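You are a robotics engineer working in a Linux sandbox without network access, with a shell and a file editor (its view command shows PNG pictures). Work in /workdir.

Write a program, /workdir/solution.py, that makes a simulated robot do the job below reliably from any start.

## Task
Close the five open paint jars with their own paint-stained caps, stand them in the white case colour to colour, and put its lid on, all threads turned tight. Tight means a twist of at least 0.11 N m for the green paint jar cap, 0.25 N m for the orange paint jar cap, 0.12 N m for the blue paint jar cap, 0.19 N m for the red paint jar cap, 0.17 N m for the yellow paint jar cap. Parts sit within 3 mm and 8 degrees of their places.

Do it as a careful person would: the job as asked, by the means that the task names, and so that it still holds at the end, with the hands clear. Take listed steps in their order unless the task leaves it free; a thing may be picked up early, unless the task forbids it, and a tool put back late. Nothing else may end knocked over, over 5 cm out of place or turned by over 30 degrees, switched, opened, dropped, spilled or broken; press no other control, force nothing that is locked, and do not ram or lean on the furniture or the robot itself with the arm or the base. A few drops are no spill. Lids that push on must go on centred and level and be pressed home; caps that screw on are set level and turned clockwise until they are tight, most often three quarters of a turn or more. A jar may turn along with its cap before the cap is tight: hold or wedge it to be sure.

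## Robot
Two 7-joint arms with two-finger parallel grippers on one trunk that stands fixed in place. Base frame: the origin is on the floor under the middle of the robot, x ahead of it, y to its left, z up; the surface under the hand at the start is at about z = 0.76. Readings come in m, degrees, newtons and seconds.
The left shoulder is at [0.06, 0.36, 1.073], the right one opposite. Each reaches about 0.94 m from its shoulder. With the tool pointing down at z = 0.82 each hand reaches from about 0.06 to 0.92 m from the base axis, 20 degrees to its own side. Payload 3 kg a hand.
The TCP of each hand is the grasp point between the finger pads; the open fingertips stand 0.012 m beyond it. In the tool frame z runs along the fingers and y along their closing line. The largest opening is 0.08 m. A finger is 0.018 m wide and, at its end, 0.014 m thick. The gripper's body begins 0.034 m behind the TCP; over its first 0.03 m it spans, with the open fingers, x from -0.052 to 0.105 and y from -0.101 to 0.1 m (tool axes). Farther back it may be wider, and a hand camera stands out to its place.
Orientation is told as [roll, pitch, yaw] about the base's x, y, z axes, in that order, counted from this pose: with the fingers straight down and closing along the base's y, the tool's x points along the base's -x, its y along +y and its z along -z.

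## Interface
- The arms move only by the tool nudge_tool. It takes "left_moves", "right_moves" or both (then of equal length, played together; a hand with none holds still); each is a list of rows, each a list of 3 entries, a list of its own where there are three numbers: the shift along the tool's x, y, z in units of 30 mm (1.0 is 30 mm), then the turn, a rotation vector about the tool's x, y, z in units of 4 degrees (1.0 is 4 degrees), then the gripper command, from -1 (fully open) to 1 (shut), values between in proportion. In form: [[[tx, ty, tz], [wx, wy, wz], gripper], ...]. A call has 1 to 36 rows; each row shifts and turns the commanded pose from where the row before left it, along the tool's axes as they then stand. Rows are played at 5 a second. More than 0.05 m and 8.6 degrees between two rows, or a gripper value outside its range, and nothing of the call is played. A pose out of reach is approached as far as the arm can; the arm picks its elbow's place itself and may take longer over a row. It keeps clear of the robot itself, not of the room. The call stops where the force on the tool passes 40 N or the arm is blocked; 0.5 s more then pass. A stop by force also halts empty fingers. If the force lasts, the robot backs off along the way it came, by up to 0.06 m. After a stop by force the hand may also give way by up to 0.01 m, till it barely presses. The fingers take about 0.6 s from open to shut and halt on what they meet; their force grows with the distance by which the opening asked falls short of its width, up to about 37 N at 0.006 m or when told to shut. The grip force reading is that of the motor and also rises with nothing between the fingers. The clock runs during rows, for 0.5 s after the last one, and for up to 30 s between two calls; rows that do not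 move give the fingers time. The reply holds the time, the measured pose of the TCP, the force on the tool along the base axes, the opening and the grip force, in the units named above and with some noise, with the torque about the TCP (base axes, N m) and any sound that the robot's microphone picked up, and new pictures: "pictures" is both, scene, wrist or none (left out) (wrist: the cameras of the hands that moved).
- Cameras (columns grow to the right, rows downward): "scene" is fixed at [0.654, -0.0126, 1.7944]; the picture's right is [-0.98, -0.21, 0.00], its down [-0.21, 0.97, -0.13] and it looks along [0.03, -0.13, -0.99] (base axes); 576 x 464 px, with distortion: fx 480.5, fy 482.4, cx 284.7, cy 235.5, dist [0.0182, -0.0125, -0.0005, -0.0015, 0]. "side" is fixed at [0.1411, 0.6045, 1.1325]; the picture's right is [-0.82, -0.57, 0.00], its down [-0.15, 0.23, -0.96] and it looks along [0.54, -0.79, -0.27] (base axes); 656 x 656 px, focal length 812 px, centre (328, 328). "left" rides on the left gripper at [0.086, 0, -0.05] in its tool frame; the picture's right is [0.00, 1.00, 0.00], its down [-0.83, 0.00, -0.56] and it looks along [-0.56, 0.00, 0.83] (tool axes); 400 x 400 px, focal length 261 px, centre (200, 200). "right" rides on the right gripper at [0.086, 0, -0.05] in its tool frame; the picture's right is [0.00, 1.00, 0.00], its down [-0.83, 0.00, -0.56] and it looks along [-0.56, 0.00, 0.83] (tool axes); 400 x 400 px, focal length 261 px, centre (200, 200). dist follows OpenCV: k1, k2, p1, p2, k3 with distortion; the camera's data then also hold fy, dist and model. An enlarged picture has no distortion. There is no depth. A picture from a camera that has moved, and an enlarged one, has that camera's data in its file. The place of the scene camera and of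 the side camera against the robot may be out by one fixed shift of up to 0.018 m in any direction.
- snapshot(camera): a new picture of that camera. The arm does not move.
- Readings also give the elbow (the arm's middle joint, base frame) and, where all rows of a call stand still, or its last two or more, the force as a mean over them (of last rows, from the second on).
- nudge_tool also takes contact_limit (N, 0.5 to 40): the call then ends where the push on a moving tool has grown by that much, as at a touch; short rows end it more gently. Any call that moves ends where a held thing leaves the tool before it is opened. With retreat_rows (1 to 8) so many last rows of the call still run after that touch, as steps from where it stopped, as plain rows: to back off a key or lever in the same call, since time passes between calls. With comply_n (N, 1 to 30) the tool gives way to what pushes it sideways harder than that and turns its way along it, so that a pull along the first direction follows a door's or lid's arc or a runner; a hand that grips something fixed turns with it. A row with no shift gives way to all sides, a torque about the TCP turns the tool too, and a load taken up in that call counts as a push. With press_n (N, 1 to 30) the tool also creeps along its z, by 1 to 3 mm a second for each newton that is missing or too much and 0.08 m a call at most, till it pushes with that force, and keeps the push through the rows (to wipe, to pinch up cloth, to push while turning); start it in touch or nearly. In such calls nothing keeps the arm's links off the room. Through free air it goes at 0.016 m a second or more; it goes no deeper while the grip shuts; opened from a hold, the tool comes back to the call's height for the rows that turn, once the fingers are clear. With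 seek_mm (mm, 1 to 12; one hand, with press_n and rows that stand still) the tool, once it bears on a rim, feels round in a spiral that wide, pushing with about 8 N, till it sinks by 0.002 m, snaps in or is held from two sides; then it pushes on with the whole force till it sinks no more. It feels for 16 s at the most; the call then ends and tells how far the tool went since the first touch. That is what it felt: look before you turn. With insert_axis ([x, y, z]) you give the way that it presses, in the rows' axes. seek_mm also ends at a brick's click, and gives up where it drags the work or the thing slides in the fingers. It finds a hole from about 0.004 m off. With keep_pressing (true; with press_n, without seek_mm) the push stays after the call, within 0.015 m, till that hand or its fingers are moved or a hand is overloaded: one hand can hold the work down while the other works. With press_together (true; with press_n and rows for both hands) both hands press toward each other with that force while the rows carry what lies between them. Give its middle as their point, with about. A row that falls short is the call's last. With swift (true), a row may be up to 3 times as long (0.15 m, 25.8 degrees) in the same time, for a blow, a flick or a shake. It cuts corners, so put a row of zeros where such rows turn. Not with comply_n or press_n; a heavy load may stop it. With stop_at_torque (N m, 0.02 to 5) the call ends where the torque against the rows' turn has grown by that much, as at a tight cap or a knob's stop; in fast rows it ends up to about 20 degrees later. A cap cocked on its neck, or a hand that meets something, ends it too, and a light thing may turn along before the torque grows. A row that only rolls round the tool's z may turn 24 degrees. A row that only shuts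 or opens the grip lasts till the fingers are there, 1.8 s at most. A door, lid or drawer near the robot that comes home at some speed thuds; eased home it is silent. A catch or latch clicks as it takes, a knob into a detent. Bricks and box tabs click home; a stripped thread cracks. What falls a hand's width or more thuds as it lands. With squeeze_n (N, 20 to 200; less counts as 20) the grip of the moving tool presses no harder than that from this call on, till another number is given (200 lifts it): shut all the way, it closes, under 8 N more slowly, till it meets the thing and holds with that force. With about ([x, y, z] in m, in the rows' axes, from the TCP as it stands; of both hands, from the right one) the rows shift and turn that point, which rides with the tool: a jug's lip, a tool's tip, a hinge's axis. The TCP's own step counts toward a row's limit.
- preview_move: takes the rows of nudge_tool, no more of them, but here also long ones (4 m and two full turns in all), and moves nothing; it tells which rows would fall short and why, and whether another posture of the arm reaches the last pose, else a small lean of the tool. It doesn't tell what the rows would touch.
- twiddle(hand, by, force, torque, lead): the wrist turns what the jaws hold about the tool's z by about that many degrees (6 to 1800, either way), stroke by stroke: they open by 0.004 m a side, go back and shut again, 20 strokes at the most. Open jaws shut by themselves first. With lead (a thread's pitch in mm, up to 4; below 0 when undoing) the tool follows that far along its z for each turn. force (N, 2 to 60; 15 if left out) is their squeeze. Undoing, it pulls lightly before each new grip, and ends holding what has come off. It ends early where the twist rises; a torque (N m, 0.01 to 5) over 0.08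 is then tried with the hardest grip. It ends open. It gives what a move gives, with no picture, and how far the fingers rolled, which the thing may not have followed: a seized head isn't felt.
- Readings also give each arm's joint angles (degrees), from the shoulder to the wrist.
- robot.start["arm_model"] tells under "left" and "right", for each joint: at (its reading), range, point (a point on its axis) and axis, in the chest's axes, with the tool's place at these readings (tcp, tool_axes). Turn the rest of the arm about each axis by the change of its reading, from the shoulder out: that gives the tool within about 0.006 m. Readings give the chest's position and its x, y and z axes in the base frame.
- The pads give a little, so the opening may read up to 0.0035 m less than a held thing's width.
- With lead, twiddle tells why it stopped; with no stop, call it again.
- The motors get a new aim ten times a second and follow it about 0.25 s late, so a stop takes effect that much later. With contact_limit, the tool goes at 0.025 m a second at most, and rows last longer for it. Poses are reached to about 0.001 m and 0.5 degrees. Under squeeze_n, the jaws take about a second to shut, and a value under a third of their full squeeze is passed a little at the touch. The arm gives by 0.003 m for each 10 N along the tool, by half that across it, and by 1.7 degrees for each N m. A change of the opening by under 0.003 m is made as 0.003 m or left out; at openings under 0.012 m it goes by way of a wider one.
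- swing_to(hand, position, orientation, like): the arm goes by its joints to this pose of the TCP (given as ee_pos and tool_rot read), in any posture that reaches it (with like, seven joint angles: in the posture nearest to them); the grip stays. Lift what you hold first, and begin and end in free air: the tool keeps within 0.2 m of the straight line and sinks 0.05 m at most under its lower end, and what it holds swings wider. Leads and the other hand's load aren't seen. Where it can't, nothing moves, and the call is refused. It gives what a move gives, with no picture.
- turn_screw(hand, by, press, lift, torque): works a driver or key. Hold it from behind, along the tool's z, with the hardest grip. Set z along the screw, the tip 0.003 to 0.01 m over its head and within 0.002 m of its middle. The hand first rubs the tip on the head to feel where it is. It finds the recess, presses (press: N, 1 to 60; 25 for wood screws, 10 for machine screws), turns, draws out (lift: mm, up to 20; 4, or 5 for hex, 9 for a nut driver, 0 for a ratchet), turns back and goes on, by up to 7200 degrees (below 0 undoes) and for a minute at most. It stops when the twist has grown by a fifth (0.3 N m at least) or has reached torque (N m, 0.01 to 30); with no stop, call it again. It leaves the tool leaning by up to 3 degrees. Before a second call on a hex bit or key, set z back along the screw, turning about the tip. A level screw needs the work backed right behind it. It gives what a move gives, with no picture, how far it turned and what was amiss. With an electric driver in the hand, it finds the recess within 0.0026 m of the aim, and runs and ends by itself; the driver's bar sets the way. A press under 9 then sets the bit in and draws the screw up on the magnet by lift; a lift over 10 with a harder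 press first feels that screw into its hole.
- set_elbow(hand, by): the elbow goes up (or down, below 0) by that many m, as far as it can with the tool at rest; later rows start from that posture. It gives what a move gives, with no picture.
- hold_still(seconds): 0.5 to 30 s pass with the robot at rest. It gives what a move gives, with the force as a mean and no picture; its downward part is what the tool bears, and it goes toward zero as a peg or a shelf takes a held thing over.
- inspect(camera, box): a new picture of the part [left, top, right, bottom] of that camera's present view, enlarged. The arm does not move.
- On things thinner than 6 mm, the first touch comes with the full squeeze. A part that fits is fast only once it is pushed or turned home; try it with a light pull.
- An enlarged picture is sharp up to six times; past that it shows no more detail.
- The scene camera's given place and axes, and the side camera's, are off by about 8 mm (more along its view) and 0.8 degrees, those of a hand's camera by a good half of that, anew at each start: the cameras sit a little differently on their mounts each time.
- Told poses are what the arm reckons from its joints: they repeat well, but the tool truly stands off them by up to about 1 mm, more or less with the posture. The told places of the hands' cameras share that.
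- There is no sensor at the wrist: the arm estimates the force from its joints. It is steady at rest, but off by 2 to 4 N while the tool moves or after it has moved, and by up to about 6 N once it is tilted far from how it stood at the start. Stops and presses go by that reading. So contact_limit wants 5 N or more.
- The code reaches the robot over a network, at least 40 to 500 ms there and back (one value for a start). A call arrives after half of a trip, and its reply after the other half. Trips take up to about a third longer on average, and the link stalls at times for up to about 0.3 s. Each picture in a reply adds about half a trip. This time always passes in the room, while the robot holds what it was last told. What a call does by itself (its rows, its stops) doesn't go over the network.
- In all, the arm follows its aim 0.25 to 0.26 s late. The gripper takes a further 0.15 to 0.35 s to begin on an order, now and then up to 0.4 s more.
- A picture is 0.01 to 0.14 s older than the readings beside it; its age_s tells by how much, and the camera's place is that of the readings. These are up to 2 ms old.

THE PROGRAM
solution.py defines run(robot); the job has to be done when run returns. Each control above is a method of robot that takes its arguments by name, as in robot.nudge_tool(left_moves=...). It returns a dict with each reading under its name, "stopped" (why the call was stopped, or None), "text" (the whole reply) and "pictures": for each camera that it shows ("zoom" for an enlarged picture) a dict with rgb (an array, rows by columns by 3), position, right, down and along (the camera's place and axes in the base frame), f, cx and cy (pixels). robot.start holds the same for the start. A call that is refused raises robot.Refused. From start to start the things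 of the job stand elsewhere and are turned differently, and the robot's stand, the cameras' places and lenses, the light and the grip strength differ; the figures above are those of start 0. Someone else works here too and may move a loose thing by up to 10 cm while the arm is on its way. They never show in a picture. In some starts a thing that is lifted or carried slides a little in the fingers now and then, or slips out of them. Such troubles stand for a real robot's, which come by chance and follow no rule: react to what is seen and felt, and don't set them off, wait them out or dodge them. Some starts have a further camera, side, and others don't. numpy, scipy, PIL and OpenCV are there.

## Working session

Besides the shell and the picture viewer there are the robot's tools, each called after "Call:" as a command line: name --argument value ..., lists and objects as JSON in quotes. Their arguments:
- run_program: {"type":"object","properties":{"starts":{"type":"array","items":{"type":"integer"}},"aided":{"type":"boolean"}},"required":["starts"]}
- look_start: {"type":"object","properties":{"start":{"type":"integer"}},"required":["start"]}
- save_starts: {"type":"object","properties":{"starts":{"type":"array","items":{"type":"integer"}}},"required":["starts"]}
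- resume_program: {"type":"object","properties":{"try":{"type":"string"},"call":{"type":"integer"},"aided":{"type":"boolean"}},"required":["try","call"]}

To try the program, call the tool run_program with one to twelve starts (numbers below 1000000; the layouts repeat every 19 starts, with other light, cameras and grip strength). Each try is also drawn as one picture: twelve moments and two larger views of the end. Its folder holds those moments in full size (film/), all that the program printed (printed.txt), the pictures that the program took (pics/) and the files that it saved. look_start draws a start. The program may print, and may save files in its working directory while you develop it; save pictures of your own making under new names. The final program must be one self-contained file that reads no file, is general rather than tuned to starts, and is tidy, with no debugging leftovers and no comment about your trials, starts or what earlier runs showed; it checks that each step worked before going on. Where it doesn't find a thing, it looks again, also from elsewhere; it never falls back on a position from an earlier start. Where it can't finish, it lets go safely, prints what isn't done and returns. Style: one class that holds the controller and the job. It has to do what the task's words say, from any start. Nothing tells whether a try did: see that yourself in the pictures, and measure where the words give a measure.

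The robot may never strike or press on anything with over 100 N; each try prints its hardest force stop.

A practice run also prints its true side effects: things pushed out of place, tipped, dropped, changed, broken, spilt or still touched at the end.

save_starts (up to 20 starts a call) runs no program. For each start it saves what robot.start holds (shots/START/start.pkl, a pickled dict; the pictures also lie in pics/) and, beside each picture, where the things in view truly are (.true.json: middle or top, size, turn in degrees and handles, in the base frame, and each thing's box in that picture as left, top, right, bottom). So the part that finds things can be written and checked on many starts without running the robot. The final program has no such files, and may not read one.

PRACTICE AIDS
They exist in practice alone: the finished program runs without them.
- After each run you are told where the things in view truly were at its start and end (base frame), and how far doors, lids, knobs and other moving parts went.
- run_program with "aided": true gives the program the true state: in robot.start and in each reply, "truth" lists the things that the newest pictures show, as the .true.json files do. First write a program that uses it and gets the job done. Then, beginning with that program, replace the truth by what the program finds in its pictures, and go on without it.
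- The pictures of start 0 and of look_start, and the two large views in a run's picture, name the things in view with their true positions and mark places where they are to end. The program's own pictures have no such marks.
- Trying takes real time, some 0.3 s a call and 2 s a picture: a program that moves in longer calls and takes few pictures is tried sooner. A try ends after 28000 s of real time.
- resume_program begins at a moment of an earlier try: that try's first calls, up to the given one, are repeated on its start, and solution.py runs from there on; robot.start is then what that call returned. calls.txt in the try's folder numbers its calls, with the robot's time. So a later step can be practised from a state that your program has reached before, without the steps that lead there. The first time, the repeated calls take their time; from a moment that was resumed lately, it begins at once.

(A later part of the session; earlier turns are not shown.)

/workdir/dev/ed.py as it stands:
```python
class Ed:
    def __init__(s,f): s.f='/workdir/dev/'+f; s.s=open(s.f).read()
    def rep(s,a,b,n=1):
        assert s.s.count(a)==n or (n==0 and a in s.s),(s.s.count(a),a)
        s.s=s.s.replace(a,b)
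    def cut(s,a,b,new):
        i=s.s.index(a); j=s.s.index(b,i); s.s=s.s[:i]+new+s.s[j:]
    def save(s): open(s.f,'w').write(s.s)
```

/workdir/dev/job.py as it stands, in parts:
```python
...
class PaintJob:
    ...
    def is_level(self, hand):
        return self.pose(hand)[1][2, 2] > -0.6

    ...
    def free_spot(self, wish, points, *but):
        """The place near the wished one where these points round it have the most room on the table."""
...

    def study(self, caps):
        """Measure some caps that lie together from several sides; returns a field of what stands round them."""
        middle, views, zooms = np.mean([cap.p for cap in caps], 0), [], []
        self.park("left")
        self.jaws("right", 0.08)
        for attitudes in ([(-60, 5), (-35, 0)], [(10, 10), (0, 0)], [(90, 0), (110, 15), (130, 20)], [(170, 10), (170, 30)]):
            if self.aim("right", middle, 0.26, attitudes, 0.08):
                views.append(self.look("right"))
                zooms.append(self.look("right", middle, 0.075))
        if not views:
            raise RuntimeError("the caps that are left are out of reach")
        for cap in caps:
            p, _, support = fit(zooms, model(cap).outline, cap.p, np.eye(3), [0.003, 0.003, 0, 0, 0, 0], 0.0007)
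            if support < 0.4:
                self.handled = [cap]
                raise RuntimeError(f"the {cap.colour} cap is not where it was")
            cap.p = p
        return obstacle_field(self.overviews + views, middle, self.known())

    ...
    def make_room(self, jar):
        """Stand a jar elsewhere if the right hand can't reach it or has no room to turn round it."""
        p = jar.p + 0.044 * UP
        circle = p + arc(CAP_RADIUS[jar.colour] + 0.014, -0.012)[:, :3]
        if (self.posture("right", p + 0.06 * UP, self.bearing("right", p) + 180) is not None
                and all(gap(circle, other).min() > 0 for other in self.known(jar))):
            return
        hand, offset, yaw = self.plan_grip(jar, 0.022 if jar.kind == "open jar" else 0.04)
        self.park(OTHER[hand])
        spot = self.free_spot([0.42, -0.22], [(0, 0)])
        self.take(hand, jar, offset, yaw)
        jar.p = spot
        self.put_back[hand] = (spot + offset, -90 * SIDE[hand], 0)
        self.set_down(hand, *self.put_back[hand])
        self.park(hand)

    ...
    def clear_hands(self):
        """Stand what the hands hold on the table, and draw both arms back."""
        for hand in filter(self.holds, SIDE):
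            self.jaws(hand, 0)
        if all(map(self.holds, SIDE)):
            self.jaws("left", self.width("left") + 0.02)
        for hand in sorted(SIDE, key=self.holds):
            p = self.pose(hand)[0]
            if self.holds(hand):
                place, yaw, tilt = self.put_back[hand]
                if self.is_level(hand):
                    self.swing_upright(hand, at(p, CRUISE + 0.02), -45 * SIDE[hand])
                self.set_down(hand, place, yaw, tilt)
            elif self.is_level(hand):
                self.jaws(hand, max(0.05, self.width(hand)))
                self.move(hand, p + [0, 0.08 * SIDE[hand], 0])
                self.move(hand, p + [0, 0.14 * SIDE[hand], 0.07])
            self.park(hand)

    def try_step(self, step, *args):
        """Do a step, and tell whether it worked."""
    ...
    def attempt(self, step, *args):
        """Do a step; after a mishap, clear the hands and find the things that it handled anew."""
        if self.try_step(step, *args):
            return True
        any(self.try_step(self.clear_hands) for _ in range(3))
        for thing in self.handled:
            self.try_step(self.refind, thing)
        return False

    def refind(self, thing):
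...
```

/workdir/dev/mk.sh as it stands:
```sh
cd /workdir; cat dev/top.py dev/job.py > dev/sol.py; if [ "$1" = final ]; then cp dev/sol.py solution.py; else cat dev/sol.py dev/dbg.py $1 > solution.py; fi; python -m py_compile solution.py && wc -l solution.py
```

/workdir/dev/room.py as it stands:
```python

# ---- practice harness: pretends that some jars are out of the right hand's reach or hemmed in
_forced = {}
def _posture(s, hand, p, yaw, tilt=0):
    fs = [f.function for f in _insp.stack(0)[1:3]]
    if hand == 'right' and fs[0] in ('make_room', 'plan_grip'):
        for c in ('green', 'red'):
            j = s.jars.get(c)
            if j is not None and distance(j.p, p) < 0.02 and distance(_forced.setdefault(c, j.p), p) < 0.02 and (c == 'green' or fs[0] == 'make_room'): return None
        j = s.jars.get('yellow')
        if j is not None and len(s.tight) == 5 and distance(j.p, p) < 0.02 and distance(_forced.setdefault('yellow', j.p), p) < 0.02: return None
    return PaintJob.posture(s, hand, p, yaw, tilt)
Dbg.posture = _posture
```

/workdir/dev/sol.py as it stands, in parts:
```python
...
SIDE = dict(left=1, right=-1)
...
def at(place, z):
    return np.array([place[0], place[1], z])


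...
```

```bash
cd /workdir/runs; for s in 136 144; do grep -E "MAKE_ROOM.*(green|red|yellow)|make_room|MISHAP" 032_start$s/log.txt | head -16 | cut -c1-250; echo; done
```

```text
  90.8 MAKE_ROOM call 76 yellow open jar [0.5646 0.0841] 0 [-9.4, 46.5, 28.6, 77.3, -29.8, 53.6, -143.8]
 538.1 MAKE_ROOM call 320 green open jar [0.5663 0.151 ] 0 [7.9, 39.6, 1.5, 83.5, -5.7, 47.6, -157.5]
 556.1   feel take<make_room<close_j left short 0.2 [0.5659 0.1507 0.7822] False
 564.9   feel set_down<make_room<clo left short 6.4 [ 0.4054 -0.2203  0.7824] True
 710.7 MAKE_ROOM call 411 red open jar [0.5645 0.0156] 0 [22.5, 37.9, -17.1, 88.8, 9.4, 45.3, -166.4]
 722.4   feel take<make_room<close_j right short 0.5 [0.5655 0.0137 0.7817] False
 731.1   feel set_down<make_room<clo right short 5.5 [ 0.4004 -0.2958  0.7814] True
 917.9 MAKE_ROOM call 526 yellow closed jar [0.5682 0.0842] 0 [153.6, -42.9, -111.3, 114.4, -30.0, 69.9, 51.0]
 934.5   feel take<make_room<stow<st left short 1.2 [0.5697 0.086  0.8006] False
 940.4 MISHAP 536 the left hand did not reach its place ['stow', 'make_room', 'set_down', 'travel', 'arrive'] [48.0, 44.1, 15.2, 86.4, -13.6, 51.0, -22.6] [0.9, -25.7, -0.9, 159.6, -0.4, 45.9, -69.5]
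 942.8 MISHAP 539 the left hand did not reach its place ['clear_hands', 'set_down', 'travel', 'arrive'] [48.0, 44.1, 15.2, 86.4, -13.6, 51.0, -22.6] [0.9, -25.7, -0.9, 159.6, -0.4, 45.9, -69.5]
 945.2 MISHAP 542 the left hand did not reach its place ['clear_hands', 'set_down', 'travel', 'arrive'] [48.0, 44.1, 15.2, 86.4, -13.6, 51.0, -22.6] [0.9, -25.7, -0.9, 159.6, -0.4, 45.9, -69.5]
 947.5 MISHAP 545 the left hand did not reach its place ['clear_hands', 'set_down', 'travel', 'arrive'] [48.0, 44.1, 15.2, 86.4, -13.6, 51.0, -22.6] [0.9, -25.7, -0.9, 159.6, -0.4, 45.9, -69.5]
1119.3 MAKE_ROOM call 646 yellow closed jar [0.4279 0.3636] 0 [-24.6, -27.9, 26.2, 158.8, 15.8, 47.9, -81.7]
1127.9   feel take<make_room<stow<st left short 1.1 [0.4277 0.3639 0.799 ] False
1135.8 MISHAP 654 the left hand did not reach its place ['stow', 'make_room', 'set_down', 'travel', 'arrive'] [58.2, 44.8, 3.7, 86.9, -3.3, 48.3, -26.9] [-24.6, -27.9, 26.2, 158.8, 15.7, 47.9, -81.6]

 246.0 MAKE_ROOM call 142 yellow open jar [ 0.5654 -0.0176] 0 [-4.7, 39.7, 9.6, 84.1, -11.2, 47.2, -160.8]
 563.2 MAKE_ROOM call 301 green open jar [0.5657 0.0505] 0 [1.2, 37.9, 0.0, 86.5, -2.9, 45.9, -167.0]
 580.9   feel take<make_room<close_j left short 1.4 [0.5659 0.0494 0.7814] False
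 589.1   feel set_down<make_room<clo left short 5.8 [ 0.3761 -0.2204  0.7817] True
 750.6 MAKE_ROOM call 393 red open jar [ 0.5651 -0.0855] 0 [131.4, -65.2, -107.4, 86.5, -70.2, 68.4, -137.2]
 764.1   feel take<make_room<close_j right short 1.1 [ 0.5658 -0.0876  0.7819] False
 771.6   feel set_down<make_room<clo right short 5.7 [ 0.4108 -0.2903  0.7816] True
 981.4 MAKE_ROOM call 508 yellow closed jar [ 0.5681 -0.0164] 0 [139.0, -26.1, -110.4, 128.5, -17.6, 62.2, 36.4]
 999.0   feel take<make_room<stow<st left short 1.0 [ 0.5695 -0.0126  0.799 ] False
1005.1 MISHAP 518 the left hand did not reach its place ['stow', 'make_room', 'set_down', 'travel', 'arrive'] [45.4, 45.5, 17.6, 84.4, -15.4, 52.3, -22.8] [1.0, -25.6, -1.1, 159.5, -0.7, 46.1, -69.6]
1007.8 MISHAP 521 the left hand did not reach its place ['clear_hands', 'set_down', 'travel', 'arrive'] [45.4, 45.5, 17.6, 84.4, -15.4, 52.3, -22.8] [1.0, -25.6, -1.1, 159.5, -0.7, 46.1, -69.6]
1010.6 MISHAP 524 the left hand did not reach its place ['clear_hands', 'set_down', 'travel', 'arrive'] [45.4, 45.5, 17.6, 84.4, -15.4, 52.3, -22.8] [1.0, -25.6, -1.1, 159.5, -0.7, 46.1, -69.6]
1013.4 MISHAP 527 the left hand did not reach its place ['clear_hands', 'set_down', 'travel', 'arrive'] [45.4, 45.5, 17.6, 84.4, -15.4, 52.3, -22.8] [1.0, -25.6, -1.1, 159.5, -0.7, 46.1, -69.6]
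1199.0 MISHAP 627 the yellow closed jar is not to be seen ['refind', 'search'] [-2.3, 29.3, 4.0, 85.4, -1.9, 65.9, -38.2] [-17.9, -26.8, 19.1, 159.1, 12.0, 47.0, -78.9]
1276.1 MISHAP 667 the yellow closed jar is not where it was ['stow', 'take', 'hover'] [-2.7, -25.6, 2.9, 159.5, 1.6, 46.1, -1.2] [-58.2, -34.4, 94.0, 152.2, 7.6, 44.8, -65.6]
1436.6 MISHAP 765 the yellow closed jar is not to be seen ['refind', 'search'] [-3.9, 29.2, 6.0, 85.6, -3.1, 65.4, -37.3] [-18.0, -26.7, 19.2, 159.0, 11.8, 47.1, -78.7]
```

```bash
cd /workdir/dev && python - <<'EOF'
from ed import Ed
j=Ed('job.py')
j.rep('''    def study(self, caps):''','''    def spare_spot(self, hand):
        """A free place on a hand's own side that the right hand reaches too."""
        return self.free_spot([0.4, -0.03 + 0.13 * SIDE[hand]], [(0, 0)])

    def study(self, caps):''')
j.rep('''        spot = self.free_spot([0.42, -0.22], [(0, 0)])
''','''        spot = self.spare_spot(hand)
''')
j.rep('''                place, yaw, tilt = self.put_back[hand]
                if self.is_level(hand):
''','''                place, yaw, tilt = self.put_back[hand]
                self.put_back[hand] = (at(self.spare_spot(hand), place[2]), -90 * SIDE[hand], tilt)  # should this fail
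                if self.is_level(hand):
''')
j.rep('''        if self.try_step(step, *args):
            return True
        any(self.try_step(self.clear_hands) for _ in range(3))
        for thing in self.handled:
            self.try_step(self.refind, thing)
        return False
''','''        if any(map(self.holds, SIDE)):
            return False
        if self.try_step(step, *args):
            return True
        any(self.try_step(self.clear_hands) for _ in range(3))
        if not any(map(self.holds, SIDE)):
            for thing in self.handled:
                self.try_step(self.refind, thing)
        return False
''')
j.save()
EOF
sh mk.sh dev/room.py
```

```text
1556 solution.py
```

Call:
run_program --starts '[136,148]' --aided true

```text
start 136: the program ran to its end; ended at 1075 s after 626 calls; force stops 0; side effects: none; picture: runs/033_start136/film.png
truly, at the start (base frame, m): paint case middle [0.47, -0.033, 0.769], turned -83.0 degrees; red paint jar middle [0.565, 0.014, 0.779], turned -90.0 degrees; orange paint jar middle [0.565, -0.122, 0.779], turned -90.0 degrees; yellow paint jar middle [0.565, 0.082, 0.779], turned -90.0 degrees; green paint jar middle [0.565, 0.15, 0.779], turned -90.0 degrees; blue paint jar middle [0.567, -0.074, 0.779], turned -84.0 degrees; paint case lid middle [0.46, 0.206, 0.782], turned -61.0 degrees; red paint jar cap middle [0.758, -0.252, 0.766], turned -90.0 degrees; orange paint jar cap middle [0.784, -0.202, 0.766], turned -90.0 degrees; yellow paint jar cap middle [0.758, -0.185, 0.766], turned -90.0 degrees; green paint jar cap middle [0.788, -0.233, 0.766], turned -90.0 degrees; blue paint jar cap middle [0.833, -0.206, 0.766], turned -84.0 degrees; glue gun trigger middle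 [0.601, -0.282, 0.78], slid to -0.0 (shut 0.0, open 0.014); glue gun middle [0.616, -0.266, 0.782], turned 7.0 degrees; glue gun stand middle [0.68, -0.285, 0.79], turned to 0.0 degrees (shut 0.0, open 80.0); clay saucer middle [0.701, -0.306, 0.767], turned -90.0 degrees
truly, at the end (base frame, m): paint case middle [0.47, -0.034, 0.769], turned -83.0 degrees; red paint jar middle [0.461, 0.042, 0.783], turned 58.0 degrees; orange paint jar middle [0.465, 0.004, 0.783], turned 64.0 degrees; yellow paint jar middle [0.47, -0.033, 0.783], turned 42.0 degrees; green paint jar middle [0.475, -0.072, 0.783], turned 82.0 degrees; blue paint jar middle [0.48, -0.11, 0.783], turned 61.0 degrees; paint case lid middle [0.47, -0.034, 0.788], turned -83.0 degrees; red paint jar cap middle [0.461, 0.042, 0.799], turned -81.0 degrees; orange paint jar cap middle [0.465, 0.004, 0.799], turned -61.0 degrees; yellow paint jar cap middle [0.47, -0.033, 0.799], turned -26.0 degrees; green paint jar cap middle [0.475, -0.072, 0.799], turned -73.0 degrees; blue paint jar cap middle [0.48, -0.11, 0.799], turned -111.0 degrees; sponge middle [0.51, 0.39, 0.776]; glue gun middle [0.616, -0.266, 0.782], turned 7.0 degrees; rear axle middle [0.558, -0.477, 0.772], turned to 0.0 degrees (shut 0.0, open 360.0); glue gun trigger middle [0.601, -0.282, 0.78], slid to -0.0 (shut 0.0, open 0.014)
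truly, parts that move: glue gun trigger slides from 0 (shut) to 14 (open) mm: -0 at the start, -0 to -0 on the way, -0 at the end; glue gun stand turns from 0 (shut) to 80 (open) degrees: 0 at the start, 0 to 0 on the way, 0 at the end; rear axle turns from 0 (shut) to 360 (open) degrees: 0 at the start, 0 to 0 on the way, 0 at the end; steel box lid turns from 0 (shut) to 105 (open) degrees: -0 at the start, -0 to -0 on the way, -0 at the end
Done: the jars are closed tight, in the case and under the lid.

start 148: the program ran to its end; ended at 1483 s after 743 calls; force stops 0; side effects: none; picture: runs/033_start148/film.png
truly, at the start (base frame, m): paint case middle [0.462, -0.072, 0.769], turned -118.0 degrees; red paint jar middle [0.565, -0.036, 0.779], turned -90.0 degrees; orange paint jar middle [0.565, -0.172, 0.779], turned -90.0 degrees; yellow paint jar middle [0.565, 0.032, 0.779], turned -90.0 degrees; green paint jar middle [0.565, 0.1, 0.779], turned -90.0 degrees; blue paint jar middle [0.565, -0.104, 0.779], turned -90.0 degrees; paint case lid middle [0.56, 0.195, 0.782], turned -179.0 degrees; red paint jar cap middle [0.758, -0.302, 0.766], turned -90.0 degrees; orange paint jar cap middle [0.784, -0.252, 0.766], turned -90.0 degrees; yellow paint jar cap middle [0.758, -0.235, 0.766], turned -90.0 degrees; green paint jar cap middle [0.788, -0.283, 0.766], turned -90.0 degrees; blue paint jar cap middle [0.815, -0.264, 0.766], turned -90.0 degrees; sponge middle [0.51, 0.34, 0.776]; glue gun stand middle [0.68, -0.335, 0.79], turned to 0.0 degrees (shut 0.0, open 80.0); glue gun trigger middle [0.601, -0.332, 0.78], slid to -0.0 (shut 0.0, open 0.014); glue gun middle [0.616, -0.316, 0.782], turned 7.0 degrees
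truly, at the end (base frame, m): paint case middle [0.462, -0.072, 0.769], turned -118.0 degrees; red paint jar middle [0.498, -0.004, 0.783], turned 21.0 degrees; orange paint jar middle [0.479, -0.038, 0.783], turned 25.0 degrees; yellow paint jar middle [0.462, -0.071, 0.783], turned 21.0 degrees; green paint jar middle [0.444, -0.106, 0.783], turned -128.0 degrees; blue paint jar middle [0.426, -0.14, 0.783], turned 40.0 degrees; paint case lid middle [0.462, -0.073, 0.788], turned -118.0 degrees; red paint jar cap middle [0.498, -0.004, 0.799], turned -121.0 degrees; orange paint jar cap middle [0.479, -0.038, 0.799], turned -61.0 degrees; yellow paint jar cap middle [0.462, -0.071, 0.799], turned -91.0 degrees; green paint jar cap middle [0.444, -0.106, 0.799], turned 119.0 degrees; blue paint jar cap middle [0.426, -0.14, 0.799], turned -133.0 degrees; sponge middle [0.51, 0.34, 0.776]; glue gun middle [0.616, -0.316, 0.782], turned 7.0 degrees; glue gun trigger middle [0.601, -0.332, 0.78], slid to -0.0 (shut 0.0, open 0.014); sanding block middle [0.515, 0.52, 0.775], turned -96.0 degrees
truly, parts that move: glue gun stand turns from 0 (shut) to 80 (open) degrees: 0 at the start, 0 to 0 on the way, 0 at the end; glue gun trigger slides from 0 (shut) to 14 (open) mm: -0 at the start, -0 to -0 on the way, -0 at the end; rear axle turns from 0 (shut) to 360 (open) degrees: 0 at the start, 0 to 0 on the way, 0 at the end; steel box lid turns from 0 (shut) to 105 (open) degrees: -0 at the start, -0 to -0 on the way, -0 at the end
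1188 s: the right hand did not reach its place
1230 s: the right hand was stopped: stopped in row 9 (right hand): the held thing left the tool; the commanded pose is now the measured one
Done: the jars are closed tight, in the case and under the lid.
```

```bash
cd /workdir/runs; grep -B8 -A22 "MISHAP.*did not reach" 033_start148/log.txt | cut -c1-230; grep -h "feel set_down<make_room" 033_start1*/log.txt | cut -c1-120
```

```text
1157.9   clasp right 0.03 0.029 32.7
1160.2   measure yellow well [ 0.4616 -0.0718] 0 [ 0.  -1.1  0. ] [0.88, 0.88, 0.86] 
1160.2   fit measure_aloft moved [ 0.4 -0.   0.1] turn [0.4 1.1 0. ] sup 0.82
1160.2   load [0.4 0.  0. ]
1166.0   feel lower<stow<stow_jars right short 7.0 [ 0.4624 -0.0706  0.8046] True
1168.8 READ_CASE call 592 [17.5, 14.0, 17.2, 138.4, -8.2, 28.3, -20.7]
1174.4 STOW call 595 green closed jar [0.4016 0.1038] 0 [16.0, 10.8, 14.3, 129.0, 17.7, 52.8, 45.8]
1184.1   measure green closed jar [0.4016 0.1038] 0 [0. 0. 0.] [0.17, 0.71, 0.26, 0.17] UNSEEN
1187.9 MISHAP 601 the right hand did not reach its place ['stow', 'take', 'hover', 'aim', 'travel', 'arrive'] [-7.3, -25.8, 7.9, 159.4, 4.5, 46.1, -3.6] [33.6, 28.3, 27.4, 102.0, -22.8, 70.5, -18.8]
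1191.9 SEARCH call 602 green closed jar [0.4016 0.1038] 0 ['closed jar', 'lying jar'] [2.7, -25.7, -2.9, 159.4, -1.7, 46.3, -68.8]
1198.4   scan right [0.4016 0.1038] zooms 1 [('closed j', [0.399, 0.133], 0.75, None)]
1208.3   measure green closed jar [0.3996 0.132 ] 0 [ 0.8 -0.8  0. ] [0.72, 0.72, 0.33, 0.21] 
1214.4 STOW call 614 green closed jar [0.3996 0.132 ] 0 [4.5, -25.7, -4.8, 159.6, -3.1, 46.0, -67.5]
1220.4   measure green closed jar [0.3997 0.1313] 0 [ 0.2 -0.6  0. ] [0.75, 0.75, 0.75, 0.17, 0.14] 
1224.9   feel take<stow<stow_jars right short 0.9 [0.4006 0.1313 0.8003] False
1227.0   clasp right 0.03 0.029 33.1
1227.0 STOP 621 travel<hover<stow<stow_jars stopped in row 9 (right hand): the held thing left the tool; the commanded pose is now the measured one
1229.6 MISHAP 621 the right hand was stopped: stopped in row 9 (right hand): the held thing left the tool; the commanded pose is now the measured one ['stow', 'hover', 'travel', 'arrive'] [-7.3, -25.9, 7.8, 159.4, 4.5, 46.2, -3.6]
1233.2 SEARCH call 622  case [ 0.4612 -0.0705] 62 ['case'] [5.1, -25.5, -5.3, 159.3, -3.0, 46.4, -67.3]
1243.5 READ_CASE call 626 [5.1, -25.4, -5.5, 159.2, -3.1, 46.2, -68.1]
1249.3 SEARCH call 630 green closed jar [0.3997 0.1313] 0 ['closed jar', 'lying jar'] [11.0, 11.1, 19.3, 129.0, 16.8, 52.6, 46.4]
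1258.8   scan left [0.3997 0.1313] zooms 0 []
1268.4   scan left [0.3997 0.1313] zooms 0 []
1277.5   scan left [0.47 0.17] zooms 0 []
1288.8   scan right [ 0.47 -0.11] zooms 1 [('lying ja', [0.37, -0.054], 0.68, 107)]
1303.8   measure green lying jar [ 0.3727 -0.0559] 174 [ 2.5 -1.8  0. ] [0.68, 0.68, 0.42, 0.35, 0.39] 
1309.1 STOW call 657 green lying jar [ 0.3727 -0.0559] 174 [-7.6, -25.7, 7.9, 159.4, 5.2, 46.1, -73.9]
1309.1 STAND_UP call 657 green lying jar [ 0.3727 -0.0559] 174 [-7.6, -25.7, 7.9, 159.4, 5.2, 46.1, -73.9]
1315.0   measure green lying jar [ 0.3731 -0.0552] 174 [0.5 0.7 0. ] [0.72, 0.72, 0.44, 0.52, 0.35] 
1321.2   feel take<stand_up<set_upri right short 0.2 [ 0.3802 -0.056   0.7748] False
1323.1   clasp right 0.030000000000000002 0.0287 32.8
 410.1   feel set_down<make_room<clo right short 5.6 [ 0.4004 -0.1597  0.7816] True
 728.7   feel set_down<make_room<clo left short 6.2 [0.3895 0.1098 0.7822] True
 937.0   feel set_down<make_room<sto left short 5.1 [0.3656 0.0399 0.7991] True
 710.9   feel set_down<make_room<clo left short 5.7 [0.4004 0.0996 0.7817] True
 899.7   feel set_down<make_room<clo right short 5.3 [ 0.3599 -0.2047  0.7813] True
1139.1   feel set_down<make_room<sto left short 6.1 [0.3557 0.0449 0.8001] True
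```

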